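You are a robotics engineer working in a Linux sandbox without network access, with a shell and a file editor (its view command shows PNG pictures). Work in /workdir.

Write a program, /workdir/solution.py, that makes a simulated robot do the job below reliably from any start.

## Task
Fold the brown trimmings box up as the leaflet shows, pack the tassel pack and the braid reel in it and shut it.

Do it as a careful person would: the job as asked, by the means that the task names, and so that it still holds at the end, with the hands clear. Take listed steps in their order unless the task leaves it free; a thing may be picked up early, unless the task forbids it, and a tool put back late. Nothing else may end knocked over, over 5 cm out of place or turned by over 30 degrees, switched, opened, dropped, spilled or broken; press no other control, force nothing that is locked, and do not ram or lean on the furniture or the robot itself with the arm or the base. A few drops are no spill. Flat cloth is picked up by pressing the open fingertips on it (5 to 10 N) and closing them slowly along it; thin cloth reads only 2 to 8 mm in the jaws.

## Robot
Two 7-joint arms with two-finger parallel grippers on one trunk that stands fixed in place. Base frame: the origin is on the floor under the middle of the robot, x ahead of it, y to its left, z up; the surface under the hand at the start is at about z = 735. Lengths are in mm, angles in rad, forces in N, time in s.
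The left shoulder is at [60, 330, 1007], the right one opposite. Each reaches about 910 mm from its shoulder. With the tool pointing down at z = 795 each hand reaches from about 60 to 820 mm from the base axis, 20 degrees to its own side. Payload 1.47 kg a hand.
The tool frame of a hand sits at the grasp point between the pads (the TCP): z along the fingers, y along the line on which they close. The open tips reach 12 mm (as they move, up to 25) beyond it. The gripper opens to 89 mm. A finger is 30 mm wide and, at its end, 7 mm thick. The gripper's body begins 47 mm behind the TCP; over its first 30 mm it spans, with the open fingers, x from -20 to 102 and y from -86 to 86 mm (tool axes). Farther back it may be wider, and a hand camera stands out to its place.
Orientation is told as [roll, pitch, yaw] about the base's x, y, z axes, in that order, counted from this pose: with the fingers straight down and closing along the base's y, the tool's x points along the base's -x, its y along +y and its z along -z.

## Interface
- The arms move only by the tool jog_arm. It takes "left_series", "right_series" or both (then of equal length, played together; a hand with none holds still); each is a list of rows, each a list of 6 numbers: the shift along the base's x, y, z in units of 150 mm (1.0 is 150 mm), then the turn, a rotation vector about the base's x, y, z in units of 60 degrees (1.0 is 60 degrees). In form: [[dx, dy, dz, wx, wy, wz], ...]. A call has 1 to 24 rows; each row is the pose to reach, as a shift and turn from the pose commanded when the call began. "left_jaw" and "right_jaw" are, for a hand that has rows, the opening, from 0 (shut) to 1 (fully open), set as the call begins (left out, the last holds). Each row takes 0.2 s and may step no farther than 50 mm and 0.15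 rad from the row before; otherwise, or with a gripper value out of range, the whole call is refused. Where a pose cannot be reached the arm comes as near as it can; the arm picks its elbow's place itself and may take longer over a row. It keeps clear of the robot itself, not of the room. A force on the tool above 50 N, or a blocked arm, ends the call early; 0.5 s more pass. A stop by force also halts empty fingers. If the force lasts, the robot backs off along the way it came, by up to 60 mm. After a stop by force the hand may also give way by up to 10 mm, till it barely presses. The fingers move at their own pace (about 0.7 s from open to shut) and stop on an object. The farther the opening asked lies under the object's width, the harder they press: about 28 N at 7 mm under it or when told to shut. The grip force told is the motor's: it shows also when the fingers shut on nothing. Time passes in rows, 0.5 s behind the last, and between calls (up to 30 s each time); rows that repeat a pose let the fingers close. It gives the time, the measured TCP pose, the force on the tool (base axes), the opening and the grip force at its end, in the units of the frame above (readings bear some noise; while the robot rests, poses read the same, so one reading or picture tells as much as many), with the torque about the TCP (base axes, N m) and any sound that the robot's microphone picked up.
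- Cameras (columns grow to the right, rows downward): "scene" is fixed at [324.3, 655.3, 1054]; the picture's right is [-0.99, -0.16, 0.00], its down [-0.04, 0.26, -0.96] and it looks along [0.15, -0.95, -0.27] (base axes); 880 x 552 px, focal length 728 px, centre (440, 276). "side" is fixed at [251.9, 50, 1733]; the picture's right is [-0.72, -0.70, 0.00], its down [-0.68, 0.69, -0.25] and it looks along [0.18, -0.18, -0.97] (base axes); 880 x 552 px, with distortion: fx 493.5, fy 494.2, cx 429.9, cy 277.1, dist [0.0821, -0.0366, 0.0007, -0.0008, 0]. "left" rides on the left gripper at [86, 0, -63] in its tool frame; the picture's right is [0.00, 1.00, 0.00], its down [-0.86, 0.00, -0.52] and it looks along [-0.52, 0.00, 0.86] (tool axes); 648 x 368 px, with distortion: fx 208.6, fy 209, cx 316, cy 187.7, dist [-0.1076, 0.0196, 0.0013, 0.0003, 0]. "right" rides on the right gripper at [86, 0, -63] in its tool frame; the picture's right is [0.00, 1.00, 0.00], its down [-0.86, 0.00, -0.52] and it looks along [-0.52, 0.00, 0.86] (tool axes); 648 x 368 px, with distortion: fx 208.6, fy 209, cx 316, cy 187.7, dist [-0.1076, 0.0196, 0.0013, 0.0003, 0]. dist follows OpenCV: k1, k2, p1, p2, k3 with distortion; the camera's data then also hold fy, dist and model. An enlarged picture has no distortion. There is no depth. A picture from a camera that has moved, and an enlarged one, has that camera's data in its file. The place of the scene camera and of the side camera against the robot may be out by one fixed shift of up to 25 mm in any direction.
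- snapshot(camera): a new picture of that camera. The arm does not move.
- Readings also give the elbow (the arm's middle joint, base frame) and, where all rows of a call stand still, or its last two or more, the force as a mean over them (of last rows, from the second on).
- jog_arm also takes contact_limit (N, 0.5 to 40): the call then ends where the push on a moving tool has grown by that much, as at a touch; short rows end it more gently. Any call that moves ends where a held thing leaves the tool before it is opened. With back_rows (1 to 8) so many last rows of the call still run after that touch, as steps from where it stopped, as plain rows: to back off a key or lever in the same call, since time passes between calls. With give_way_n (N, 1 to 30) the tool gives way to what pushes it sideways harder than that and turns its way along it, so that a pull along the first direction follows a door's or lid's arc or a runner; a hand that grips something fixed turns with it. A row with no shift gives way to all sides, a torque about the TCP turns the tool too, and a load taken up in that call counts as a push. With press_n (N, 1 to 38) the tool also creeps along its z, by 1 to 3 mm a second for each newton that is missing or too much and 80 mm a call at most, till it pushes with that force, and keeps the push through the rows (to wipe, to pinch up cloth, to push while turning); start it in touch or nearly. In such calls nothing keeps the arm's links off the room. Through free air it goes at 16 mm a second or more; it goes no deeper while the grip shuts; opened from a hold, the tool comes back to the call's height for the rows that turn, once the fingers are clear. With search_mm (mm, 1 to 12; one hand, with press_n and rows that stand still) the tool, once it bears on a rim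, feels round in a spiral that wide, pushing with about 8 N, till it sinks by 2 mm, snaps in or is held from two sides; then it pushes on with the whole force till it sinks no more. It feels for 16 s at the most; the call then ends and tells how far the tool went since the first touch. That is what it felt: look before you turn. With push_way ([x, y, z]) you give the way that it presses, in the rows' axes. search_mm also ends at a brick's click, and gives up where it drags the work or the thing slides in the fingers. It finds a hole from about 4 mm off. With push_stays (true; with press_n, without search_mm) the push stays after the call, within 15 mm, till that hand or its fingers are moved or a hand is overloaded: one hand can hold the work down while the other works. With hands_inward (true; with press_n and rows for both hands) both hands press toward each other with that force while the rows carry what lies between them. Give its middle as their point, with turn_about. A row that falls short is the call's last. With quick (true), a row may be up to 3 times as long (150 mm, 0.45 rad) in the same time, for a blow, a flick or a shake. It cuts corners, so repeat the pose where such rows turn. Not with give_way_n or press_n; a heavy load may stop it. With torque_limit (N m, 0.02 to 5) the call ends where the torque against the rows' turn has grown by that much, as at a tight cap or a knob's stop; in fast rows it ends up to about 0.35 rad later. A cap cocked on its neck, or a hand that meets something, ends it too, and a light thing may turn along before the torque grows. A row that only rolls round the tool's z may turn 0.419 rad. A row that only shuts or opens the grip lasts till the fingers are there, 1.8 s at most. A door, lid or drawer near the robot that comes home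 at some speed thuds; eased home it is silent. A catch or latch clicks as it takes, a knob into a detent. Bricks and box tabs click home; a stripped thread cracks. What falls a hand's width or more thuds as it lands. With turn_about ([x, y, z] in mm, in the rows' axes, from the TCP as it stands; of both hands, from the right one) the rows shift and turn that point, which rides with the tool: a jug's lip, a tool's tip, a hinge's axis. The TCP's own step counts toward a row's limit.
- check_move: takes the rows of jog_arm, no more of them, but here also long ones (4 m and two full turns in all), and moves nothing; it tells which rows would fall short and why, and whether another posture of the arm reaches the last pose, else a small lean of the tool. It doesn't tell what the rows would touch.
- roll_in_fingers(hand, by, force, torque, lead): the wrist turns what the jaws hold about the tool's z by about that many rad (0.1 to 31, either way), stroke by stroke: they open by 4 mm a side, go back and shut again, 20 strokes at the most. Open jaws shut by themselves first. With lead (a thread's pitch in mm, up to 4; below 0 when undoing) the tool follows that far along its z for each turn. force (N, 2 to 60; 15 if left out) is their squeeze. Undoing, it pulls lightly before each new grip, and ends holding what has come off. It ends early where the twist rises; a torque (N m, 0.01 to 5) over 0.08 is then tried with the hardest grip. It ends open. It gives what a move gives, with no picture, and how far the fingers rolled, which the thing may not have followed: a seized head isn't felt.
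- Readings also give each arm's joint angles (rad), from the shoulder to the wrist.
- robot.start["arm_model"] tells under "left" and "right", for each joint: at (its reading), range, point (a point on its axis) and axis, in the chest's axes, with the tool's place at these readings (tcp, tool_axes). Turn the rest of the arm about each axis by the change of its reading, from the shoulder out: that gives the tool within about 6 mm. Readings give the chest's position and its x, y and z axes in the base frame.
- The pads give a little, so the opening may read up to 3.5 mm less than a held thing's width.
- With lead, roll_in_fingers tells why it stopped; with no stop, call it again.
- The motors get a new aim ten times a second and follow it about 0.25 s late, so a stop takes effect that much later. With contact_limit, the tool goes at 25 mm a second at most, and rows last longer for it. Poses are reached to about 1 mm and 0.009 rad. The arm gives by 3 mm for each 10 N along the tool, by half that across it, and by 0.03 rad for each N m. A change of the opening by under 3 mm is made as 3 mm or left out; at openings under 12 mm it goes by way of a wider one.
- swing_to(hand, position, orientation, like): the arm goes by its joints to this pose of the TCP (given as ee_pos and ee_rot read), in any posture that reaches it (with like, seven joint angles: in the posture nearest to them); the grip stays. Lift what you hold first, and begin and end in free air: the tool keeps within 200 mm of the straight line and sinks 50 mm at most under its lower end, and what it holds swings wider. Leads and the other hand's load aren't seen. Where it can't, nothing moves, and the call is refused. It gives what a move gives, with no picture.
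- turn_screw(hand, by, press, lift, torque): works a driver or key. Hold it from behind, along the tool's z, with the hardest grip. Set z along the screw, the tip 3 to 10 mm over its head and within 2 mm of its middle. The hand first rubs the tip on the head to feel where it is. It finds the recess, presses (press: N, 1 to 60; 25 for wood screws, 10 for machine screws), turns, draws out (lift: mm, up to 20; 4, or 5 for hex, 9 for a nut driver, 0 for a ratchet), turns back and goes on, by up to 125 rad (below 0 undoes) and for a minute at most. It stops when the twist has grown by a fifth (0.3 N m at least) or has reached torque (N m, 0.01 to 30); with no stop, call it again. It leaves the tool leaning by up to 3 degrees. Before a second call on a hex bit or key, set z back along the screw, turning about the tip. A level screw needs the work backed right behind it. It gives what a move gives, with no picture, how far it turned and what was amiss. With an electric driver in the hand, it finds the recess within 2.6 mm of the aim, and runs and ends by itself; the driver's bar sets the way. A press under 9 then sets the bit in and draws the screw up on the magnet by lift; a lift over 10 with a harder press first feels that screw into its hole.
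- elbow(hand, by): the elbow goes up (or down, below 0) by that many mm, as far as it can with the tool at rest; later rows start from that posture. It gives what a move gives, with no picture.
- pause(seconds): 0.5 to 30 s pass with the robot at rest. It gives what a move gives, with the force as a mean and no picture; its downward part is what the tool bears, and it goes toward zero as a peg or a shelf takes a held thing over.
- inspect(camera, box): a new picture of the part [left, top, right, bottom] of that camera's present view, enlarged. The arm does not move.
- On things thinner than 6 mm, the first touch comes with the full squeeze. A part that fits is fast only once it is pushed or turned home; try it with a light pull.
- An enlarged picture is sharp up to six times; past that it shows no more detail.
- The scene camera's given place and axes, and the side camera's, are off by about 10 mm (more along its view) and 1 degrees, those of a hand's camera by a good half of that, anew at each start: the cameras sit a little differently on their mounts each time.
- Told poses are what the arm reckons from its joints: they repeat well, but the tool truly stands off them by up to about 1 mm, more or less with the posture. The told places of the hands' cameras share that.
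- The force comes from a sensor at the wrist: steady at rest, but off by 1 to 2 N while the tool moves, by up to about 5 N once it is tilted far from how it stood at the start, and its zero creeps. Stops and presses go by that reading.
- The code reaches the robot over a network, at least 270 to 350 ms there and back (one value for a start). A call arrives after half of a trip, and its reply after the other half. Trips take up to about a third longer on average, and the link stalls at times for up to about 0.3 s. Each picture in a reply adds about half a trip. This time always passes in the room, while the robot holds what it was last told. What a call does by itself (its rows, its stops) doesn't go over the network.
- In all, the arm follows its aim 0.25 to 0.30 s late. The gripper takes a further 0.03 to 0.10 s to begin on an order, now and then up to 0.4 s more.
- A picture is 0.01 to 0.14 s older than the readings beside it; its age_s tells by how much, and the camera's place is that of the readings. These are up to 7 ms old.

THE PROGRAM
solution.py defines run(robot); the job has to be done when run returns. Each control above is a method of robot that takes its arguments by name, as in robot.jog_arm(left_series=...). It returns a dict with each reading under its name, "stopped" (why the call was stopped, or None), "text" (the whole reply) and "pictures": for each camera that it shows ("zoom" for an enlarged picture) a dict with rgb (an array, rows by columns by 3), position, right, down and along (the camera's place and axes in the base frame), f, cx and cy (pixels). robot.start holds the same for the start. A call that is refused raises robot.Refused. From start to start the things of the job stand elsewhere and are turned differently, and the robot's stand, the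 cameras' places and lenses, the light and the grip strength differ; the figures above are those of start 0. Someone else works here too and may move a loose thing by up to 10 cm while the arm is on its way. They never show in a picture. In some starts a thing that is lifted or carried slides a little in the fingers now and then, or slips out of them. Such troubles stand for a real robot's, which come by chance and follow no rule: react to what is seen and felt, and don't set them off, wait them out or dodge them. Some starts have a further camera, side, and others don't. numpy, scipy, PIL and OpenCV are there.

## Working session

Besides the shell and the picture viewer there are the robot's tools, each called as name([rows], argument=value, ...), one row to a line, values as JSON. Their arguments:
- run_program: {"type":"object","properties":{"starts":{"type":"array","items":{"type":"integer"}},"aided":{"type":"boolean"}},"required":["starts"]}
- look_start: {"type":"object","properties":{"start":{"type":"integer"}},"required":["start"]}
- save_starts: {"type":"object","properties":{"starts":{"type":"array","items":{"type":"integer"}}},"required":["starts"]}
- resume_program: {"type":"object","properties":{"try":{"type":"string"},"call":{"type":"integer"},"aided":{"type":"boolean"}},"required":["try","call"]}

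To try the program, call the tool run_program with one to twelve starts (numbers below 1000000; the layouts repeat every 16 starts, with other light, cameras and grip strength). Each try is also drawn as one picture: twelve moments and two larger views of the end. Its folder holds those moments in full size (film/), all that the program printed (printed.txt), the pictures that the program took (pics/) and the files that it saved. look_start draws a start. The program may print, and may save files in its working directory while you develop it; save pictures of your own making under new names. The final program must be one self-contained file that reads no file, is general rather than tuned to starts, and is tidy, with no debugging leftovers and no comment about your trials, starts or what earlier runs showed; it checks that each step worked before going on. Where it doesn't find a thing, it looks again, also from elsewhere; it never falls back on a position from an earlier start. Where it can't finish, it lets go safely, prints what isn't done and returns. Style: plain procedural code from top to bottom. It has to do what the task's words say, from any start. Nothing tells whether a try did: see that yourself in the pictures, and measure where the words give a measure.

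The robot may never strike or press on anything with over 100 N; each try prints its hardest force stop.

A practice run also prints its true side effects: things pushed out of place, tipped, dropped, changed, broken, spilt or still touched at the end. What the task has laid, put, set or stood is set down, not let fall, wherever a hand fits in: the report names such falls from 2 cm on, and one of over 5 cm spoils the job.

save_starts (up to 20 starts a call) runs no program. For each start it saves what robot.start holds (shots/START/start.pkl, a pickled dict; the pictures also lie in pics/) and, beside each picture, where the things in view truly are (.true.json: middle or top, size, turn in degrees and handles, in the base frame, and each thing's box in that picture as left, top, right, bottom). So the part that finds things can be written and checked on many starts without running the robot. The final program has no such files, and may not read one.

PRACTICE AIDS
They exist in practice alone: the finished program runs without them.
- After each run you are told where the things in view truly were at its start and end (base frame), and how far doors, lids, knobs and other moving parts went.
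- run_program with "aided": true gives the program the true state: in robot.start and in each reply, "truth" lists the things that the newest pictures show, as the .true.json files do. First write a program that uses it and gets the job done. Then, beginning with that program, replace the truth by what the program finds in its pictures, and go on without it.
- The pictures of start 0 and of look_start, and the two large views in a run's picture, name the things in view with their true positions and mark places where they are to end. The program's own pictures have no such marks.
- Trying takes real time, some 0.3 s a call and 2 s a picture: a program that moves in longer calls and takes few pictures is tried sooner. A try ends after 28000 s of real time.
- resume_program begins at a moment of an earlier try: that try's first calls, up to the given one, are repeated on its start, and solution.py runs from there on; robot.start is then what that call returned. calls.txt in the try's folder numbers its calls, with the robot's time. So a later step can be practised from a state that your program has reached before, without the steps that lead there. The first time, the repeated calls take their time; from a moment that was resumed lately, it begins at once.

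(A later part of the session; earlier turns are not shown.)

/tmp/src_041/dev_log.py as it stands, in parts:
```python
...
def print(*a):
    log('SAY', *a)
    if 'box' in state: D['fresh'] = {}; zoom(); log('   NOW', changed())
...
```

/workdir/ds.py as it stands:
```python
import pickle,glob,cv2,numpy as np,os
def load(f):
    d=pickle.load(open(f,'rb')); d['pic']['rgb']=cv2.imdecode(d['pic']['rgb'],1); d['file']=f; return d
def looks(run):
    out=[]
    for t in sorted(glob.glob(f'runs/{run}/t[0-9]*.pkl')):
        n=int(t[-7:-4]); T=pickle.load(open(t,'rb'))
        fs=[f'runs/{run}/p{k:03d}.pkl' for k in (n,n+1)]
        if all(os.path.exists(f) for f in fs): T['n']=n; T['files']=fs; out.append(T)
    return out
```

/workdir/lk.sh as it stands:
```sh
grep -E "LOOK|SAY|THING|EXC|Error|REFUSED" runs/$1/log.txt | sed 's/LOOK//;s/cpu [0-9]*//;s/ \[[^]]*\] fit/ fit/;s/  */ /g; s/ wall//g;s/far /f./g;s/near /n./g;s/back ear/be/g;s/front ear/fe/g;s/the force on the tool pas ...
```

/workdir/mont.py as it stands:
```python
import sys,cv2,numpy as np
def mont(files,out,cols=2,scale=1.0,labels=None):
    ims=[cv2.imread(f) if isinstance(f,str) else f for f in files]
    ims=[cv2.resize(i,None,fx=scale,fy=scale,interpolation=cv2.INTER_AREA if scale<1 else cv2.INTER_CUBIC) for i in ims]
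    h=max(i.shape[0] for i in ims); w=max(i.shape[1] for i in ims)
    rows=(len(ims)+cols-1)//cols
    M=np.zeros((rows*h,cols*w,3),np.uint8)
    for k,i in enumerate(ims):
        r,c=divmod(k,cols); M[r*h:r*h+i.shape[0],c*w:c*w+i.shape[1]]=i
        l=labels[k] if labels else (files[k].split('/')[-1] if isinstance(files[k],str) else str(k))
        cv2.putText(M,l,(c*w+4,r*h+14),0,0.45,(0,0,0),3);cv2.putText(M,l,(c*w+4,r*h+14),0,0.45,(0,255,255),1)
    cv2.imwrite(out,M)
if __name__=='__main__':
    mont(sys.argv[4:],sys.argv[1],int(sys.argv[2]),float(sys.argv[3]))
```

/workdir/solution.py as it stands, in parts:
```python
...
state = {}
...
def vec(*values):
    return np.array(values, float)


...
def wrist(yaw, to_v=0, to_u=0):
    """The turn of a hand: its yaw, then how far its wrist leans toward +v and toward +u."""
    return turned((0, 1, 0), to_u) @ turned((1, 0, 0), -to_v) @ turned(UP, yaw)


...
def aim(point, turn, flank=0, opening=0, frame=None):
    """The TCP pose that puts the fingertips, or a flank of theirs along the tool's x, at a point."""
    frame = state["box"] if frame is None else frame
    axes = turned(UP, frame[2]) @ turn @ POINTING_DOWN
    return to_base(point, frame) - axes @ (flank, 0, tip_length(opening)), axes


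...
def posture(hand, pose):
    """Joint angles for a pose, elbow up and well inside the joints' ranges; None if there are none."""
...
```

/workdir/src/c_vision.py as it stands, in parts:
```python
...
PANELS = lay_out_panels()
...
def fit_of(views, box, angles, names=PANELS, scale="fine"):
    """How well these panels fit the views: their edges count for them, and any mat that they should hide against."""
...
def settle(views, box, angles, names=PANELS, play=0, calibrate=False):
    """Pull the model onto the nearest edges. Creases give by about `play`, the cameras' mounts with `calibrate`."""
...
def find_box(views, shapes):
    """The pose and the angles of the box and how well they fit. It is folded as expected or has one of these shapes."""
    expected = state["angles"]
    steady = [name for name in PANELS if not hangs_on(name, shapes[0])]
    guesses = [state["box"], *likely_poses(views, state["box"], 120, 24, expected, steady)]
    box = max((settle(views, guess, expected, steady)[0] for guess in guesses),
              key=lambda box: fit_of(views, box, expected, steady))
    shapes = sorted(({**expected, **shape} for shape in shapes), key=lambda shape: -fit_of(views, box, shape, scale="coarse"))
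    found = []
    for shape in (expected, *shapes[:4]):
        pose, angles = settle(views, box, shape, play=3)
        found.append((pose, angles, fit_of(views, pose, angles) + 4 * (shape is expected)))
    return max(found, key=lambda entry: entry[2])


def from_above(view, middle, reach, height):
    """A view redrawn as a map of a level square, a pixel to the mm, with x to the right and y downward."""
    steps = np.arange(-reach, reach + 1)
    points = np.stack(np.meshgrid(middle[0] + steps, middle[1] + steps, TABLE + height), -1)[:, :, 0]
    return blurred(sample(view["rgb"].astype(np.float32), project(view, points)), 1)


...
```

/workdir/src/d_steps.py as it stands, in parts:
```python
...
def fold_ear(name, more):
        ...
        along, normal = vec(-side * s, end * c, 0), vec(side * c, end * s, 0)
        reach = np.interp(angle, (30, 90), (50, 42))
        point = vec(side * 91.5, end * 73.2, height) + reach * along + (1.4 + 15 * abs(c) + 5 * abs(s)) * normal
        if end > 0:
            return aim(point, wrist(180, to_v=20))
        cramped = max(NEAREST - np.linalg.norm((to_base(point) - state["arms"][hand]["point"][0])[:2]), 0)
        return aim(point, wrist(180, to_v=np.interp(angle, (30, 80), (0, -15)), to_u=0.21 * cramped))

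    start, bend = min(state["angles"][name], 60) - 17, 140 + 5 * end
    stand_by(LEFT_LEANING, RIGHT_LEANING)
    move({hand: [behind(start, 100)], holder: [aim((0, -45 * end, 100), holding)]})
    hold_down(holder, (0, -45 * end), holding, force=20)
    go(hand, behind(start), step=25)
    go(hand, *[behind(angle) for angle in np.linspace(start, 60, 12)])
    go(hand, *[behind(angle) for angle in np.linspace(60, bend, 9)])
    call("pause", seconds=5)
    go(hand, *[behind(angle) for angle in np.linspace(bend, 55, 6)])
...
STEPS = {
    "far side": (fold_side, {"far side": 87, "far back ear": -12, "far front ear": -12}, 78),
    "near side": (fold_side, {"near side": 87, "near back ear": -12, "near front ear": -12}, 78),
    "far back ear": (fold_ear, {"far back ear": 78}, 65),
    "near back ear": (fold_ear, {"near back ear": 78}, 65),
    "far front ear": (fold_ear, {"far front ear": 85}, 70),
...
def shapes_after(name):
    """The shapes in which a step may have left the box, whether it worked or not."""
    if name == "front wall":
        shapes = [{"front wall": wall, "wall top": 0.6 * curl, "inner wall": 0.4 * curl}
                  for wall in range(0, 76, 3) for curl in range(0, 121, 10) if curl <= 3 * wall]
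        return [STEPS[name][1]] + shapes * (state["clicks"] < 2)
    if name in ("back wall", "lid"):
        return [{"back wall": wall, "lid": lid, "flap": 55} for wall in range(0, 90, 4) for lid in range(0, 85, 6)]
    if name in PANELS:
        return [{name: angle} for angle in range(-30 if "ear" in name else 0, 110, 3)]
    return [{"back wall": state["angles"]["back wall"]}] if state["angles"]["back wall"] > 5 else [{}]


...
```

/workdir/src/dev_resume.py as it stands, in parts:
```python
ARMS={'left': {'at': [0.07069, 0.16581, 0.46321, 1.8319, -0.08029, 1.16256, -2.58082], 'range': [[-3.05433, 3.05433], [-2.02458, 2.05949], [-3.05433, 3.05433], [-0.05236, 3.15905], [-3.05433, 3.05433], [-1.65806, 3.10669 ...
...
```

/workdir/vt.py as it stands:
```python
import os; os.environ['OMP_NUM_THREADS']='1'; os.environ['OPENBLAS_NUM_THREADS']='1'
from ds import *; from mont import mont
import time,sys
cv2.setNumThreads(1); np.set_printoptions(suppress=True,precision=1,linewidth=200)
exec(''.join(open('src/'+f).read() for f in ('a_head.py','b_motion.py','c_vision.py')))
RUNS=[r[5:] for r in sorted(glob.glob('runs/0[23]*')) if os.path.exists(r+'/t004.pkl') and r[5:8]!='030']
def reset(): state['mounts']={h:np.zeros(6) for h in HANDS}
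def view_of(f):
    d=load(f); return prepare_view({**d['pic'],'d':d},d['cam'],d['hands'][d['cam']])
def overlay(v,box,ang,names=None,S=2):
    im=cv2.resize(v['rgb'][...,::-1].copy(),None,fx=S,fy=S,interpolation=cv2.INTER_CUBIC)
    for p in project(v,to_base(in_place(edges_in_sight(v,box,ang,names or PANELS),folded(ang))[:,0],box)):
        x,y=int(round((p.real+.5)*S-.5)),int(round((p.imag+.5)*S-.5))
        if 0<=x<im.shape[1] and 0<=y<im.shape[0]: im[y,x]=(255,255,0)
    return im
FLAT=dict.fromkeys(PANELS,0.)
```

```bash
cd /workdir && sed -n '99,116p' runs/041_start110/log.txt | cut -c1-150; cat > /tmp/q.py <<'E'
import sys; sys.path.insert(0,'/workdir')
exec(open('solution.py').read()); exec(open('src/dev_resume.py').read())
state.update(arms=ARMS,chest=vec(0,0,1007),box=vec(519.6,-271,0.7))
np.set_printoptions(suppress=True,precision=0)
for p,l in (((126.6,115,100),20),((126.6,115,44),20),((126.6,115,8),20),((141,116,44),20),((120,55,35),35)):
    q=posture('left',aim(p,wrist(180,to_v=l))); print(p,None if q is None else np.degrees(q))
E
python3 /tmp/q.py; grep -h "fold_ear: L\[1[0-9][0-9]" runs/04[01]*/log.txt | grep -E ",(7|8|9)\.[0-9]\] F" | cut -c1-75 | head -8
```

```text
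[107] 245s let_go/rise: L[142.1,114.4,130.2] F[1,0,-1] 
[108] 248s look/travel: L[-83.5,90.1,224.5] F[1,0,-1] R[-10.1,-169.6,238.0] F[0,0,0] 
   LOOK 109 [ 520.  -270.8    0.4] fit 211 cpu 2 far front ear=72
[111] 253s stand_by/travel: L[-2.3,108.9,160.1] F[2,0,-1] R[-0.7,-111.1,161.5] F[0,0,0] 
[112] 255s attempt/fold_ear: L[-131.5,107.1,100.7] F[1,0,-1] R[0.3,-44.2,99.2] F[0,0,0] 
[113] 256s fold_ear/hold_down: R[-0.5,-44.8,6.3] F[0,0,0] 
[114] 258s hold_down/bear_down: R[-0.5,-45.0,4.1] F[-1,-1,21] 
[115] 261s attempt/fold_ear: L[-131.0,108.1,9.2] F[1,0,-1] R[-0.5,-45.0,4.1] F[-1,-1,21] 
[116] 265s attempt/fold_ear: L[-58.4,107.7,8.4] F[1,1,-1] R[-0.5,-45.0,4.1] F[-1,-1,21] 
[117] 267s attempt/fold_ear: L[-53.0,48.4,9.0] F[2,1,-1] R[-0.4,-45.0,4.1] F[-1,-1,21] 
[118] 273s attempt/fold_ear pause: R[-0.4,-44.9,4.1] F[-1,-1,21] 
[119] 276s attempt/fold_ear: L[-60.6,112.6,8.3] F[1,0,-1] R[-0.4,-44.9,4.1] F[-1,-1,21] 
[120] 278s attempt/fold_ear: L[-119.2,55.5,35.0] F[1,0,-2] R[-0.4,-44.9,4.1] F[-1,-1,21] 
[121] 280s attempt/fold_ear: L[-116.7,55.5,35.0] F[1,0,-2] R[-0.3,-44.9,4.1] F[-1,-1,20] 
[122] 282s fold_ear/rise: L[-115.5,55.4,99.5] F[1,0,-2] R[-1.7,-43.9,98.2] F[0,0,0] 
[123] 284s look/travel: L[-85.5,90.5,226.0] F[1,0,-1] R[-9.5,-170.5,240.4] F[0,0,0] 
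   LOOK 124 [ 519.6 -270.9    0.4] fit 249 cpu 2 near front ear=83
[126] 290s stand_by/travel: L[2.7,97.0,164.2] F[1,0,0] R[0.1,-110.3,160.3] F[0,0,0] 
(126.6, 115, 100) [35. 59.  0. 49. 19. 61. 28.]
(126.6, 115, 44) [35. 63.  0. 51. 20. 55. 26.]
(126.6, 115, 8) [35. 66.  0. 51. 20. 52. 25.]
(141, 116, 44) [34. 68.  0. 42. 19. 60. 27.]
(120, 55, 35) [37. 66.  0. 52. 39. 46. 13.]
[102] 220s attempt/fold_ear: L[131.9,107.3,7.9] F[0,0,0] R[-1.0,-44.4,3.5] 
[108] 241s attempt/fold_ear: L[134.4,102.8,8.2] F[0,0,0] R[-0.6,-44.5,3.5] 
[107] 232s attempt/fold_ear: L[134.1,104.0,7.9] F[0,0,0] R[-0.0,-45.1,4.2] 
[103] 224s attempt/fold_ear: L[130.3,108.0,8.4] F[0,0,0] R[0.4,-45.1,3.7] F
[108] 227s attempt/fold_ear: L[134.4,103.7,8.3] F[0,1,0] R[0.1,-45.4,3.8] F
[103] 228s attempt/fold_ear: L[135.0,101.8,8.5] F[0,-1,1] R[-0.1,-45.4,3.5]
[101] 225s attempt/fold_ear: L[130.6,108.4,8.2] F[0,0,1] R[0.2,-45.0,3.5] F
[102] 235s attempt/fold_ear: L[134.2,104.9,8.6] F[-1,0,0] R[-0.2,-45.3,3.9]
```

```bash
cd /workdir && sh lk.sh 041_start110 110; ls runs/041_start110 | tr '\n' ' '; cat runs/041_start110/printed.txt | head; grep -rl "left front ear" runs/041_start110 2>/dev/null | head
```

```text
 THING ('pack', [515, 133, -13]) ('reel', [482, 43, 0]) 1.94
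 survey = [ 533.2 -235.6 0.7] ERR None [ 4.1 -9.5 -1.2 -0.4 -0.2 -0.2] [-6. 2.2 3.9 -0.2 0.2 0.2]
 37 fit 243 f.side=96
 50 fit 230 
 71 fit 180 n.side=88
 84 fit 173 f.be=80
 97 fit 201 n.be=78
SAY f.fe: a move was stopped: stopped in row 4 (left hand): the arm was blocked; the commanded pose is now the
 109 fit 211 f.fe=72
 124 fit 249 n.fe=83
 163 fit 257 front=89 top=84 inner=94
 176 fit 315 
 196 fit 285 n.wing=95
 217 fit 255 f.wing=94
 238 fit 285 flap=57
 254 fit 307 back=34 lid=5 flap=49
 THING ('pack', [515, 133, -14]) ('reel', [480, 43, 0]) 1.95
 THING ('pack', [514, 133, -14]) ('reel', [477, 41, 0]) 1.91
 272 fit 317 back=34
 THING ('pack', [500, -165, 1]) 0.7
 THING ('reel', [489, 52, 0]) 1.93
 THING ('reel', [489, 49, 0]) 1.85
 294 fit 317 back=34
 THING ('pack', [499, -162, 0]) ('reel', [545, -100, 0]) 1.9
 320 fit 259 back=88 lid=94 flap=86
SAY The box is folded, packed and shut.
calls.txt film film.png log.txt p004.pkl p005.pkl p009.pkl p010.pkl p014.pkl p015.pkl p037.pkl p038.pkl p050.pkl p051.pkl p071.pkl p072.pkl p084.pkl p085.pkl p097.pkl p098.pkl p109.pkl p110.pkl p124.pkl p125.pkl p163.pkl p164.pkl p176.pkl p177.pkl p196.pkl p197.pkl p217.pkl p218.pkl p238.pkl p239.pkl p254.pkl p255.pkl p258.pkl p261.pkl p272.pkl p273.pkl p275.pkl p279.pkl p282.pkl p294.pkl p295.pkl p298.pkl p320.pkl p321.pkl pics printed.txt solution.py t037.pkl t050.pkl t071.pkl t084.pkl t097.pkl t109.pkl t124.pkl t163.pkl t176.pkl t196.pkl t217.pkl t238.pkl t254.pkl t272.pkl t294.pkl t320.pkl z104.jpg z322.jpg 
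```

View /workdir/runs/041_start110/film.png

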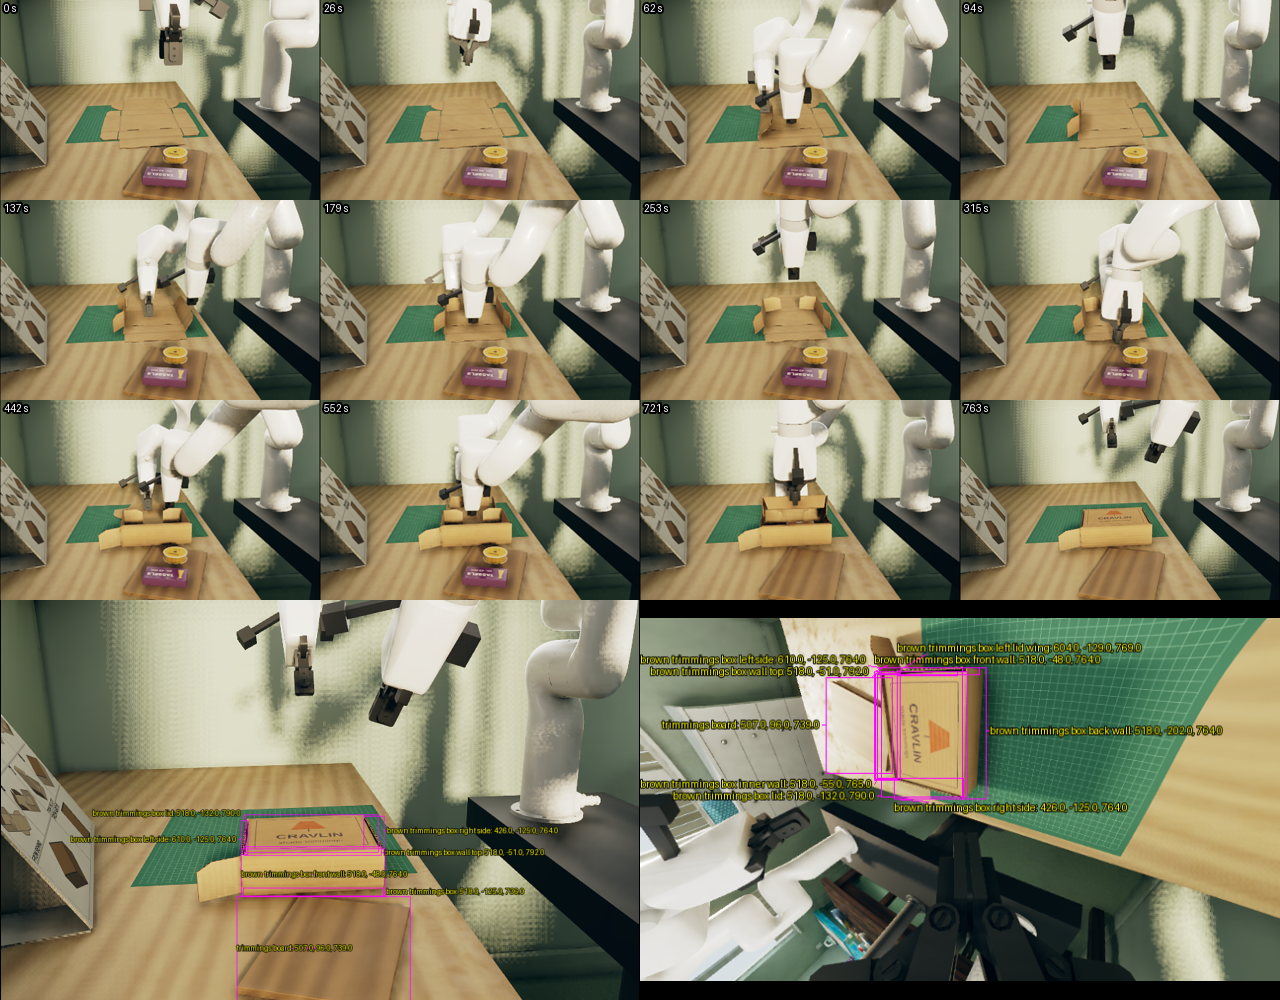

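```bash
cd /workdir; ls runs/041_start110/film; python3 - <<'E'
import glob,cv2
from mont import mont
fs=[sorted(glob.glob(r+'/z*.jpg'))[-1] for r in sorted(glob.glob('runs/04[01]_*'))]
ims=[cv2.imread(f)[110:440,130:750] for f in fs]
mont(ims,'v/a.png',cols=5,scale=0.42,labels=[f[5:17] for f in fs])
E
```

```text
00_0s.png
01_26s.png
02_62s.png
03_94s.png
04_137s.png
05_179s.png
06_253s.png
07_315s.png
08_442s.png
09_552s.png
10_721s.png
11_763s.png
```

View /workdir/v/a.png

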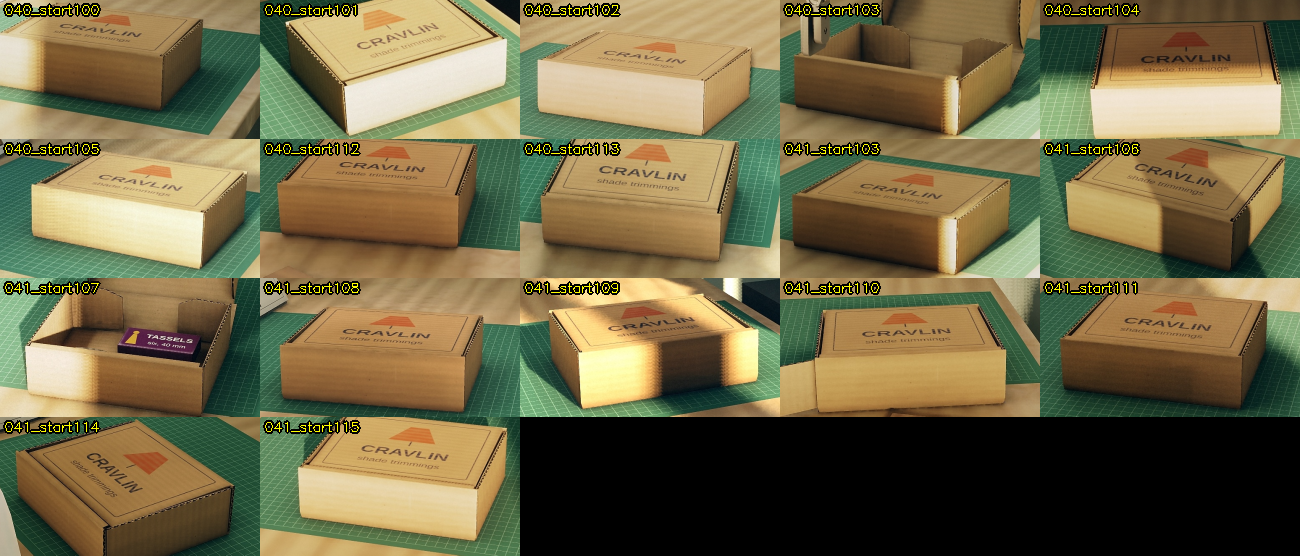

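```bash
cd /workdir && grep -E "fold_panel|meet_edge|insist" runs/041_start110/log.txt | head -16 | cut -c1-140; echo; grep -hE "fold_panel pause" runs/04[01]*/log.txt | awk 'NR%5==1' | cut -c1-130 | head -17; cat > /tmp/q.py <<'E'
import sys; sys.path.insert(0,'/workdir')
from vt import *
r='runs/041_start110/'
for n in (37,50,71,97,109,124):
    t=pickle.load(open(r+f't{n:03d}.pkl','rb')); state['mounts']=t['mounts']; box,ang,_=t['est']
    V=[view_of(r+f'p{k:03d}.pkl') for k in (n,n+1)]
    for name in ('far front ear',):
        A=range(-90,110,6); f=np.array([fit_of(V,box,{**ang,name:a}) for a in A]); g=np.array([fit_of(V,box,{**ang,name:a},scale='coarse') for a in A])
        print(n,round(ang['far side']),round(ang[name]),'fine',[(A[i],round(f[i]-np.median(f))) for i in np.argsort(-f)[:3]],'coarse',[(A[i],round(g[i]-np.median(g))) for i in np.argsort(-g)[:3]])
    if n==109: cv2.imwrite('v/a.png',np.vstack([overlay(v,box,ang)[:560,200:1100] for v in V]))
E
python3 /tmp/q.py
```

```text
[20] 44s fold_crosswise/fold_panel: L[-9.9,11.5,3.1] F[-5,2,24] R[166.5,-10.7,40.5] F[-1,0,0] 
[21] 46s fold_panel/meet_edge: L[-9.8,11.5,3.2] F[-5,1,23] R[167.8,-10.7,5.4] F[0,0,0] 
[22] 47s meet_edge/press: L[-9.8,11.5,3.2] F[-6,1,25] R[167.7,-10.5,3.2] F[-3,0,5] 
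[23] 49s fold_panel/meet_edge: L[-9.7,11.5,3.2] F[-6,2,25] R[161.0,-11.5,3.2] F[4,0,3] 
[24] 50s fold_panel/meet_edge: L[-9.7,11.5,3.2] F[-6,2,25] R[161.0,-11.6,3.3] F[9,0,3] 
[25] 51s fold_panel/meet_edge: L[-9.7,11.5,3.2] F[-6,1,25] R[161.0,-11.6,3.4] F[11,0,2] 
[26] 57s fold_panel/carry_edge: L[-8.3,11.4,3.2] F[-6,2,25] R[137.5,-11.7,49.2] F[9,-1,7] 
[27] 58s fold_crosswise/fold_panel: L[-8.3,11.4,3.2] F[-6,1,25] R[166.4,-12.0,10.7] F[0,0,-1] 
[28] 62s fold_crosswise/fold_panel: L[-8.2,11.4,3.2] F[-6,1,25] R[75.5,-11.7,33.2] F[6,0,5] 
[29] 63s fold_panel/insist: L[-8.2,11.4,3.2] F[-5,1,25] R[73.3,-11.6,30.6] F[6,0,10] 
[30] 64s fold_panel/insist: L[-8.2,11.4,3.2] F[-5,1,25] R[71.8,-12.0,28.7] F[5,-1,12] 
[31] 65s fold_panel/insist: L[-8.2,11.4,3.2] F[-5,1,25] R[71.3,-11.9,27.8] F[4,-3,13] 
[32] 74s fold_crosswise/fold_panel pause: L[-8.1,11.4,3.2] F[-5,1,25] R[68.8,-11.7,22.7] F[3,-3,7] 
[33] 77s fold_crosswise/fold_panel: L[-7.9,11.3,3.3] F[-5,1,25] R[129.0,-11.7,37.1] F[0,0,0] 
[34] 79s fold_panel/rise: L[-8.1,15.9,93.2] F[1,0,-1] R[128.1,-12.1,98.9] F[0,0,0] 
[56] 125s fold_crosswise/fold_panel: L[-166.1,11.9,40.5] F[1,0,-2] R[8.8,-11.0,4.1] F[5,-1,25] 

[29] 67s fold_crosswise/fold_panel pause: L[-10.5,11.9,2.8] F[-6,1,25] R[70.7,-10.8,26.6] F[5,0,10] 
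[30] 72s fold_crosswise/fold_panel pause: L[-8.4,11.4,3.2] F[-4,1,25] R[69.7,-11.2,24.8] F[2,1,10] 
[31] 73s fold_crosswise/fold_panel pause: L[-8.3,11.7,3.7] F[-5,1,25] R[70.7,-10.7,25.6] F[5,1,8] 
[31] 68s fold_crosswise/fold_panel pause: L[-8.1,10.9,4.3] F[-6,2,24] R[71.4,-11.6,27.2] F[7,0,8] 
[30] 67s fold_crosswise/fold_panel pause: L[-8.3,11.7,3.2] F[-7,1,26] R[70.4,-11.8,25.5] F[5,-2,9] 
[32] 70s fold_crosswise/fold_panel pause: L[-8.9,11.5,3.4] F[-5,0,25] R[69.8,-11.2,24.1] F[4,-4,8] 
[30] 69s fold_crosswise/fold_panel pause: L[-10.1,11.3,3.1] F[-5,1,24] R[70.9,-11.3,27.0] F[4,0,10] 
[31] 72s fold_crosswise/fold_panel pause: L[-9.6,10.8,3.1] F[-6,0,24] R[70.4,-11.1,25.8] F[4,0,10] 
[31] 70s fold_crosswise/fold_panel pause: L[-8.3,11.0,4.5] F[-5,0,24] R[70.5,-11.8,26.0] F[5,-2,9] 
[30] 67s fold_crosswise/fold_panel pause: L[-10.2,11.4,3.8] F[-5,1,26] R[70.5,-11.5,25.2] F[7,-1,7] 
[31] 69s fold_crosswise/fold_panel pause: L[-8.0,11.3,3.6] F[-5,1,25] R[70.5,-11.2,25.3] F[5,-1,8] 
[31] 72s fold_crosswise/fold_panel pause: L[-8.2,12.1,3.0] F[-6,2,26] R[71.5,-12.2,26.3] F[8,-1,8] 
[31] 72s fold_crosswise/fold_panel pause: L[-8.2,11.2,4.0] F[-6,1,25] R[70.5,-11.6,25.4] F[5,-2,8] 
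[32] 74s fold_crosswise/fold_panel pause: L[-8.1,11.4,3.2] F[-5,1,25] R[68.8,-11.7,22.7] F[3,-3,7] 
[30] 72s fold_crosswise/fold_panel pause: L[-9.5,12.0,2.9] F[-5,2,26] R[70.4,-11.6,25.8] F[4,-3,10] 
[30] 73s fold_crosswise/fold_panel pause: L[-7.6,11.5,3.5] F[-7,2,25] R[71.7,-11.6,26.8] F[7,0,9] 
[30] 69s fold_crosswise/fold_panel pause: L[-7.4,11.2,3.9] F[-5,2,25] R[70.4,-11.5,25.8] F[4,1,9] 
37 96 -10 fine [(-30, 18), (60, 14), (84, 13)] coarse [(66, 28), (78, 28), (72, 28)]
50 95 -7 fine [(-30, 16), (60, 13), (66, 13)] coarse [(78, 27), (72, 27), (66, 26)]
71 95 -5 fine [(-30, 15), (84, 12), (66, 12)] coarse [(78, 29), (72, 28), (-30, 27)]
97 92 -4 fine [(-30, 18), (66, 14), (60, 13)] coarse [(78, 32), (72, 30), (66, 28)]
109 88 72 fine [(-24, 15), (72, 14), (66, 14)] coarse [(78, 37), (72, 36), (84, 33)]
124 85 72 fine [(-24, 26), (72, 15), (66, 13)] coarse [(78, 37), (-24, 36), (72, 35)]
```

View /workdir/v/a.png

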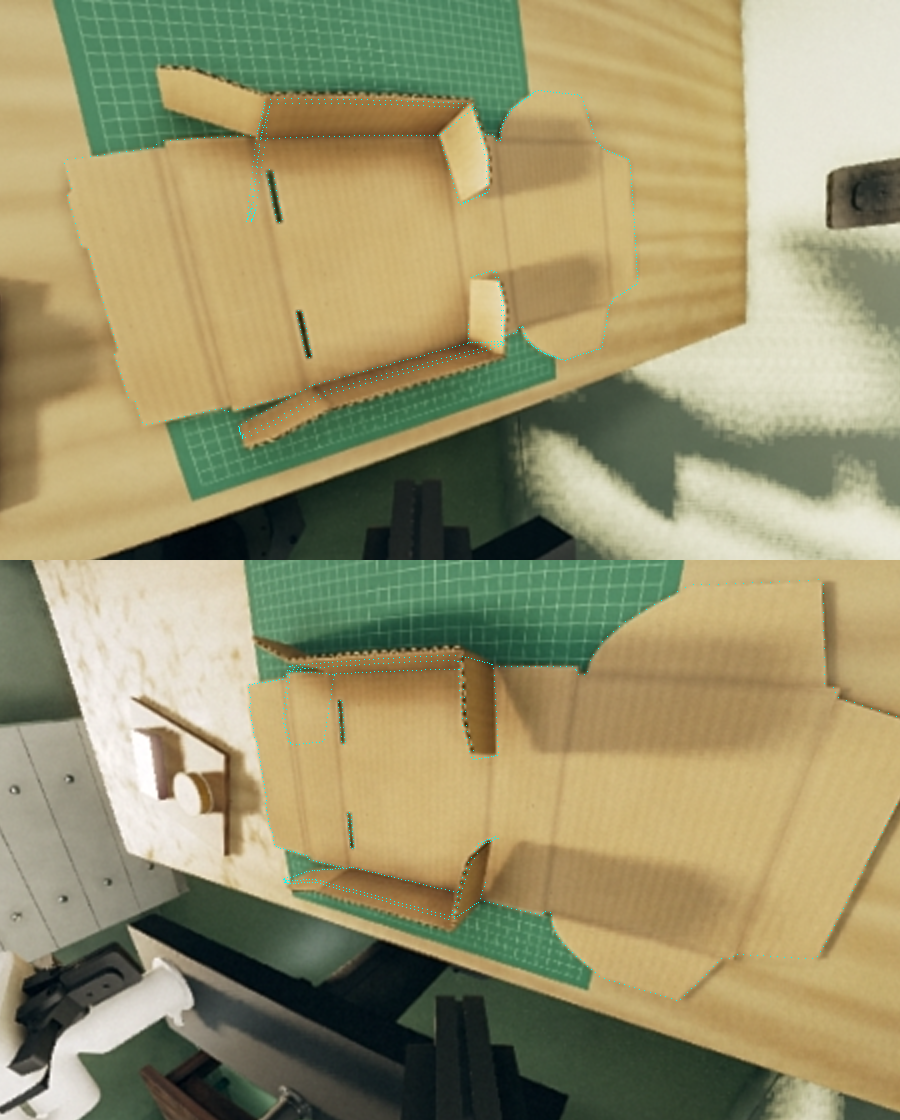

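```bash
cd /workdir && cp -r src /tmp/src_044 && python3 - <<'E'
p='src/c_vision.py'; s=open(p).read()
old=s[s.index("    shapes = sorted(({**expected"):s.index("def from_above")]
new='''    shapes = [{**expected, **shape} for shape in shapes]
    shapes.sort(key=lambda shape: -sum(fit_of(views, box, shape, scale=scale) for scale in ("fine", "coarse")))
    rivals = [expected]
    for shape in shapes:
        if len(rivals) < 8 and all(any(abs(shape[name] - rival[name]) > 7 for name in PANELS) for rival in rivals[1:]):
            rivals.append(shape)
    found = []
    for shape in rivals:
        pose, angles = settle(views, box, shape, play=3)
        found.append((pose, angles, fit_of(views, pose, angles) + 4 * (shape is expected)))
    return max(found, key=lambda entry: entry[2])


'''
s=s.replace(old,new); open(p,'w').write(s)
p='src/d_steps.py'; s=open(p).read()
old=s[s.index("    if name in PANELS:\n        return [{name: angle}"):s.index('    return [{"back wall": state')]
new='''    if name.endswith("side"):
        ears = [name.replace("side", end + " ear") for end in ("front", "back")]
        return [{name: side, **dict.fromkeys(ears, ear)}
                for side in range(0, 110, 3) for ear in range(-42, 1, 6) if side > 60 or ear == 0]
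    if name.endswith("ear"):
        return [{name: ear, PANELS[name][0]: side} for ear in range(-60, 110, 4) for side in range(74, 100, 5)]
    if name in PANELS:
        return [{name: angle} for angle in range(0, 110, 3)]
'''
s=s.replace(old,new).replace('min(state["angles"][name], 60) - 17','min(state["angles"][name], 65) - 24'); open(p,'w').write(s)
E
cat > t7.py <<'E'
from vt import *
import re
from multiprocessing import Pool
exec(open('src/d_steps.py').read())
def jobs(r):
    T=[(int(f[-7:-4]),pickle.load(open(f,'rb'))) for f in sorted(glob.glob(f'runs/{r}/t[0-9]*.pkl'))]
    for (n0,t0),(n1,t1) in zip(T,T[1:]):
        k=list(t1.get('shapes',[{}])[0])
        if len(k)==1 and len(t1['shapes'])>1 and k[0] in STEPS and t1['angles'][k[0]]>50 and t0['angles'][k[0]]<30:
            yield (r,n0,k[0],False); yield (r,n1,k[0],True)
def one(j):
    r,n,name,done=j; t=pickle.load(open(f'runs/{r}/t{n:03d}.pkl','rb')); box,ang,_=t['est']
    state.update(mounts=t['mounts'],box=box,clicks=0,angles={**ang,name:(-12 if 'ear' in name else 0) if done else STEPS[name][1][name]})
    V=[view_of(f'runs/{r}/p{k:03d}.pkl') for k in (n,n+1)]
    G=globals(); rec=[]; s0=G['settle']; l0=G['likely_poses']; G['likely_poses']=lambda *a:[]
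    def st(*a,**k):
        o=s0(*a,**k)
        if k.get('play'): rec.append((o[1][name],fit_of(V,*o)))
        return o
    G['settle']=st; t0=time.process_time(); b,a,f=find_box(V,shapes_after(name)); G['settle']=s0; G['likely_poses']=l0
    yes=max([f for x,f in rec if x>38],default=-99); no=max([f for x,f in rec if x<=38],default=-99)
    par=PANELS[name][0]
    return r,n,name,done,round(a[name]),round(t['angles'][name]),round((yes-no)*(1 if done else -1)),round(a[par]),round(t['angles'][par]),round(time.process_time()-t0,1)
if __name__=='__main__':
    J=[j for r in sorted(x[5:] for p in sys.argv[1:] for x in glob.glob('runs/'+p+'*')) for j in jobs(r)]
    R=Pool(2).map(one,J); pickle.dump(R,open('t7.pkl','wb'))
    for name in STEPS:
        for done in (False,True):
            m=sorted(x[6] for x in R if x[2]==name and x[3]==done)
            if m: print(name,done,len(m),'margins',m[:4],'med',m[len(m)//2],'angles',*np.percentile([x[4] for x in R if x[2]==name and x[3]==done],(0,50,100)),'cpu',max(x[9] for x in R if x[2]==name))
    for x in R:
        if x[6]<7: print(x)
E
time timeout 570 python3 t7.py 036 041_start110
```

```text
near side False 7 margins [0, 0, 0, 0] med 0 angles 0.0 0.0 3.0 cpu 3.9
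near side True 7 margins [0, 0, 0, 0] med 0 angles 87.0 88.0 90.0 cpu 3.9
far back ear False 7 margins [0, 0, 0, 0] med 0 angles -22.0 -16.0 84.0 cpu 5.6
far back ear True 7 margins [0, 0, 0, 0] med 0 angles 77.0 79.0 88.0 cpu 5.6
near back ear False 7 margins [0, 0, 0, 0] med 0 angles -16.0 -15.0 -11.0 cpu 5.7
near back ear True 7 margins [0, 0, 0, 0] med 0 angles 79.0 80.0 83.0 cpu 5.7
far front ear False 7 margins [0, 0, 0, 0] med 0 angles -29.0 -15.0 -12.0 cpu 5.7
far front ear True 7 margins [0, 0, 0, 0] med 0 angles -23.0 83.0 88.0 cpu 5.7
near front ear False 7 margins [0, 0, 0, 0] med 0 angles -16.0 -13.0 84.0 cpu 5.7
near front ear True 7 margins [0, 0, 0, 0] med 0 angles 81.0 84.0 85.0 cpu 5.7
near wing False 6 margins [0, 0, 0, 0] med 0 angles 0.0 0.0 0.0 cpu 2.2
near wing True 6 margins [0, 0, 0, 0] med 0 angles 93.0 95.0 110.0 cpu 2.2
far wing False 6 margins [0, 0, 0, 0] med 0 angles 0.0 0.0 18.0 cpu 2.3
far wing True 6 margins [0, 0, 0, 0] med 0 angles 90.0 93.0 96.0 cpu 2.3
flap False 6 margins [0, 0, 0, 0] med 0 angles 0.0 33.5 40.0 cpu 2.3
flap True 6 margins [0, 0, 0, 0] med 0 angles 55.0 57.0 59.0 cpu 2.3
('036_start52', 51, 'near side', False, 0, 0, 0, 0, 0, 3.7)
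('036_start52', 72, 'near side', True, 89, 87, 0, 0, 0, 3.8)
('036_start52', 72, 'far back ear', False, -14, -13, 0, 90, 0, 5.1)
('036_start52', 85, 'far back ear', True, 77, 78, 0, 87, 0, 5.4)
('036_start52', 85, 'near back ear', False, -15, -13, 0, 90, 87, 5.4)
('036_start52', 98, 'near back ear', True, 80, 79, 0, 87, 85, 5.6)
('036_start52', 98, 'far front ear', False, -12, -13, 0, 86, 0, 5.7)
('036_start52', 113, 'far front ear', True, 81, 83, 0, 91, 0, 5.5)
('036_start52', 113, 'near front ear', False, -15, -13, 0, 88, 85, 5.4)
('036_start52', 129, 'near front ear', True, 84, 85, 0, 90, 88, 5.5)
('036_start55', 48, 'near side', False, 3, 0, 0, 0, 0, 3.7)
('036_start55', 69, 'near side', True, 88, 87, 0, 0, 0, 3.7)
('036_start55', 69, 'far back ear', False, -17, -15, 0, 90, 0, 5.4)
('036_start55', 82, 'far back ear', True, 79, 78, 0, 87, 0, 5.4)
('036_start55', 82, 'near back ear', False, -16, -13, 0, 89, 87, 5.6)
('036_start55', 95, 'near back ear', True, 79, 77, 0, 86, 85, 5.3)
('036_start55', 95, 'far front ear', False, -14, -15, 0, 86, 0, 5.4)
('036_start55', 110, 'far front ear', True, 83, 83, 0, 91, 0, 5.5)
('036_start55', 110, 'near front ear', False, -16, -13, 0, 86, 85, 5.6)
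('036_start55', 125, 'near front ear', True, 84, 84, 0, 90, 88, 5.7)
('036_start55', 211, 'near wing', False, 0, 0, 0, 0, 0, 2.2)
('036_start55', 230, 'near wing', True, 93, 94, 0, 0, 0, 2.2)
('036_start55', 230, 'far wing', False, 0, 0, 0, 0, 0, 2.3)
('036_start55', 251, 'far wing', True, 93, 92, 0, 0, 0, 2.3)
('036_start55', 251, 'flap', False, 40, 0, 0, 0, 0, 2.3)
('036_start55', 272, 'flap', True, 58, 57, 0, 0, 0, 2.2)
('036_start58', 50, 'near side', False, 0, 0, 0, 0, 0, 3.8)
('036_start58', 71, 'near side', True, 88, 87, 0, 0, 0, 3.8)
('036_start58', 71, 'far back ear', False, -14, -13, 0, 89, 0, 5.5)
('036_start58', 84, 'far back ear', True, 88, 79, 0, 89, 0, 5.6)
('036_start58', 84, 'near back ear', False, -11, -13, 0, 88, 87, 5.4)
('036_start58', 97, 'near back ear', True, 80, 78, 0, 85, 85, 5.5)
('036_start58', 97, 'far front ear', False, -12, -13, 0, 85, 0, 5.6)
('036_start58', 112, 'far front ear', True, 73, 83, 0, 89, 0, 5.4)
('036_start58', 112, 'near front ear', False, -12, -13, 0, 85, 85, 5.4)
('036_start58', 128, 'near front ear', True, 84, 85, 0, 89, 88, 5.4)
('036_start58', 201, 'near wing', False, 0, 0, 0, 0, 0, 2.1)
('036_start58', 221, 'near wing', True, 93, 93, 0, 0, 0, 2.2)
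('036_start58', 221, 'far wing', False, 18, 0, 0, 0, 0, 2.2)
('036_start58', 242, 'far wing', True, 96, 92, 0, 0, 0, 2.2)
('036_start58', 242, 'flap', False, 37, 0, 0, 0, 0, 2.2)
('036_start58', 263, 'flap', True, 56, 57, 0, 0, 0, 2.2)
('036_start59', 49, 'near side', False, 0, 0, 0, 0, 0, 3.7)
('036_start59', 71, 'near side', True, 90, 87, 0, 0, 0, 3.9)
('036_start59', 71, 'far back ear', False, -16, -16, 0, 89, 0, 5.4)
('036_start59', 85, 'far back ear', True, 79, 79, 0, 86, 0, 5.3)
('036_start59', 85, 'near back ear', False, -13, -13, 0, 90, 87, 5.6)
('036_start59', 98, 'near back ear', True, 79, 80, 0, 86, 85, 5.6)
('036_start59', 98, 'far front ear', False, -15, -16, 0, 86, 0, 5.7)
('036_start59', 113, 'far front ear', True, 88, 85, 0, 89, 0, 5.5)
('036_start59', 113, 'near front ear', False, 84, -13, 0, 87, 85, 5.7)
('036_start59', 128, 'near front ear', True, 85, 84, 0, 91, 88, 5.5)
('036_start59', 202, 'near wing', False, 0, 0, 0, 0, 0, 2.0)
('036_start59', 222, 'near wing', True, 99, 94, 0, 0, 0, 2.2)
('036_start59', 222, 'far wing', False, 0, 0, 0, 0, 0, 2.2)
('036_start59', 243, 'far wing', True, 92, 92, 0, 0, 0, 2.1)
('036_start59', 243, 'flap', False, 40, 0, 0, 0, 0, 2.3)
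('036_start59', 264, 'flap', True, 59, 56, 0, 0, 0, 2.3)
('036_start60', 49, 'near side', False, 0, 0, 0, 0, 0, 3.7)
('036_start60', 70, 'near side', True, 90, 88, 0, 0, 0, 3.6)
('036_start60', 70, 'far back ear', False, -21, -22, 0, 90, 0, 5.2)
('036_start60', 83, 'far back ear', True, 79, 79, 0, 89, 0, 5.4)
('036_start60', 83, 'near back ear', False, -15, -15, 0, 89, 88, 5.7)
('036_start60', 96, 'near back ear', True, 82, 80, 0, 85, 85, 5.5)
('036_start60', 96, 'far front ear', False, -22, -22, 0, 88, 0, 5.6)
('036_start60', 111, 'far front ear', True, 85, 83, 0, 91, 0, 5.6)
('036_start60', 111, 'near front ear', False, -13, -15, 0, 86, 85, 5.5)
('036_start60', 126, 'near front ear', True, 84, 84, 0, 90, 88, 5.5)
('036_start60', 167, 'near wing', False, 0, 0, 0, 0, 0, 2.1)
('036_start60', 186, 'near wing', True, 96, 94, 0, 0, 0, 2.2)
('036_start60', 186, 'far wing', False, 14, 0, 0, 0, 0, 2.1)
('036_start60', 207, 'far wing', True, 90, 93, 0, 0, 0, 2.2)
('036_start60', 207, 'flap', False, 30, 0, 0, 0, 0, 2.3)
('036_start60', 228, 'flap', True, 56, 56, 0, 0, 0, 2.2)
('036_start61', 48, 'near side', False, 0, 0, 0, 0, 0, 3.7)
('036_start61', 68, 'near side', True, 87, 88, 0, 0, 0, 3.6)
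('036_start61', 68, 'far back ear', False, -22, -20, 0, 93, 0, 5.3)
('036_start61', 81, 'far back ear', True, 79, 78, 0, 88, 0, 5.3)
('036_start61', 81, 'near back ear', False, -15, -15, 0, 87, 88, 5.5)
('036_start61', 95, 'near back ear', True, 80, 81, 0, 85, 85, 5.6)
('036_start61', 95, 'far front ear', False, -20, -20, 0, 88, 0, 5.7)
('036_start61', 110, 'far front ear', True, 83, 83, 0, 92, 0, 5.5)
('036_start61', 110, 'near front ear', False, -15, -15, 0, 85, 85, 5.4)
('036_start61', 126, 'near front ear', True, 85, 85, 0, 88, 88, 5.5)
('036_start61', 182, 'near wing', False, 0, 0, 0, 0, 0, 2.1)
('036_start61', 202, 'near wing', True, 94, 94, 0, 0, 0, 2.1)
('036_start61', 202, 'far wing', False, 0, 0, 0, 0, 0, 2.1)
('036_start61', 223, 'far wing', True, 93, 93, 0, 0, 0, 2.2)
('036_start61', 223, 'flap', False, 29, 0, 0, 0, 0, 2.3)
('036_start61', 244, 'flap', True, 55, 57, 0, 0, 0, 2.2)
('041_start110', 50, 'near side', False, 0, 0, 0, 0, 0, 3.6)
('041_start110', 71, 'near side', True, 88, 88, 0, 0, 0, 3.3)
('041_start110', 71, 'far back ear', False, 84, -4, 0, 92, 95, 5.1)
('041_start110', 84, 'far back ear', True, 83, 80, 0, 91, 92, 5.0)
('041_start110', 84, 'near back ear', False, -11, -13, 0, 86, 93, 5.0)
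('041_start110', 97, 'near back ear', True, 83, 78, 0, 85, 95, 5.2)
('041_start110', 97, 'far front ear', False, -29, -4, 0, 90, 92, 5.0)
('041_start110', 109, 'far front ear', True, -23, 72, 0, 84, 88, 5.0)
('041_start110', 109, 'near front ear', False, -13, -14, 0, 85, 96, 5.1)
('041_start110', 124, 'near front ear', True, 81, 83, 0, 89, 91, 5.3)
('041_start110', 176, 'near wing', False, 0, 0, 0, 0, 0, 2.0)
('041_start110', 196, 'near wing', True, 110, 95, 0, 0, 0, 2.0)
('041_start110', 196, 'far wing', False, 0, 0, 0, 0, 0, 2.0)
('041_start110', 217, 'far wing', True, 93, 94, 0, 0, 0, 2.0)
('041_start110', 217, 'flap', False, 0, 0, 0, 0, 0, 2.1)
('041_start110', 238, 'flap', True, 59, 57, 0, 0, 0, 2.2)
real	3m50.099s
user	7m17.510s
sys	0m8.229s
```

```bash
cd /workdir && python3 - <<'E'
s=open('t7.py').read()
s=s.replace("G=globals();","G=find_box.__globals__;")
s=s.replace("rec.append((o[1][name],fit_of(V,*o)))","rec.append((o[1][name],fit_of(V,*o),fit_of(V,*o,[name])))")
s=s.replace("yes=max([f for x,f in rec if x>38],default=-99); no=max([f for x,f in rec if x<=38],default=-99)","yes,oy=max([(f,o) for x,f,o in rec if x>STEPS[name][2]],default=(0,-99)); no,on=max([(f,o) for x,f,o in rec if x<=STEPS[name][2]],default=(0,-99))")
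s=s.replace("round(a[par]),round(t['angles'][par])","round(oy),round(on)")
s=s[:s.index("    for name in STEPS:\n        for done")]+'''    for name in STEPS:
        for done in (False,True):
            X=[x for x in R if x[2]==name and x[3]==done and x[:2]+(x[3],)!=('041_start110',109,True)]
            if X: print(name,done,len(X),'margin',sorted(x[6] for x in X)[:5],'own(done)',sorted((x[7] for x in X),reverse=not done)[:5],'angle',min(x[4] for x in X),max(x[4] for x in X))
'''
open('t7.py','w').write(s)
E
time timeout 575 python3 t7.py 036 041
```

```text
near side False 15 margin [25, 29, 34, 42, 43] own(done) [27, 16, 15, 14, 13] angle 0 3
near side True 15 margin [52, 65, 82, 92, 93] own(done) [4, 6, 7, 9, 9] angle 86 90
far back ear False 15 margin [-6, 0, 2, 3, 4] own(done) [6, 6, 5, 5, 5] angle -22 91
far back ear True 15 margin [2, 3, 8, 13, 14] own(done) [7, 12, 12, 14, 20] angle 76 88
near back ear False 15 margin [9, 11, 12, 17, 17] own(done) [8, 7, 6, 6, 5] angle -19 -11
near back ear True 15 margin [2, 3, 5, 6, 7] own(done) [11, 14, 15, 15, 16] angle 79 83
far front ear False 15 margin [5, 7, 8, 9, 10] own(done) [11, 11, 10, 10, 10] angle -29 -12
far front ear True 14 margin [3, 6, 7, 8, 9] own(done) [13, 14, 15, 18, 18] angle 73 88
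near front ear False 15 margin [0, 0, 3, 4, 6] own(done) [9, 9, 8, 8, 8] angle -19 84
near front ear True 15 margin [10, 12, 12, 13, 14] own(done) [13, 13, 18, 18, 19] angle 81 85
near wing False 14 margin [8, 8, 9, 11, 14] own(done) [21, 17, 16, 13, 12] angle 0 3
near wing True 14 margin [22, 23, 24, 26, 35] own(done) [8, 10, 11, 11, 13] angle 90 110
far wing False 14 margin [21, 26, 28, 28, 28] own(done) [12, 12, 12, 11, 10] angle 0 23
far wing True 14 margin [22, 27, 42, 49, 69] own(done) [6, 9, 9, 12, 12] angle 90 109
flap False 14 margin [-8, -3, -3, -1, 2] own(done) [44, 34, 33, 33, 32] angle 0 40
flap True 14 margin [16, 16, 19, 28, 30] own(done) [36, 36, 39, 41, 41] angle 53 62
real	6m56.543s
user	13m1.196s
sys	0m1.984s
```

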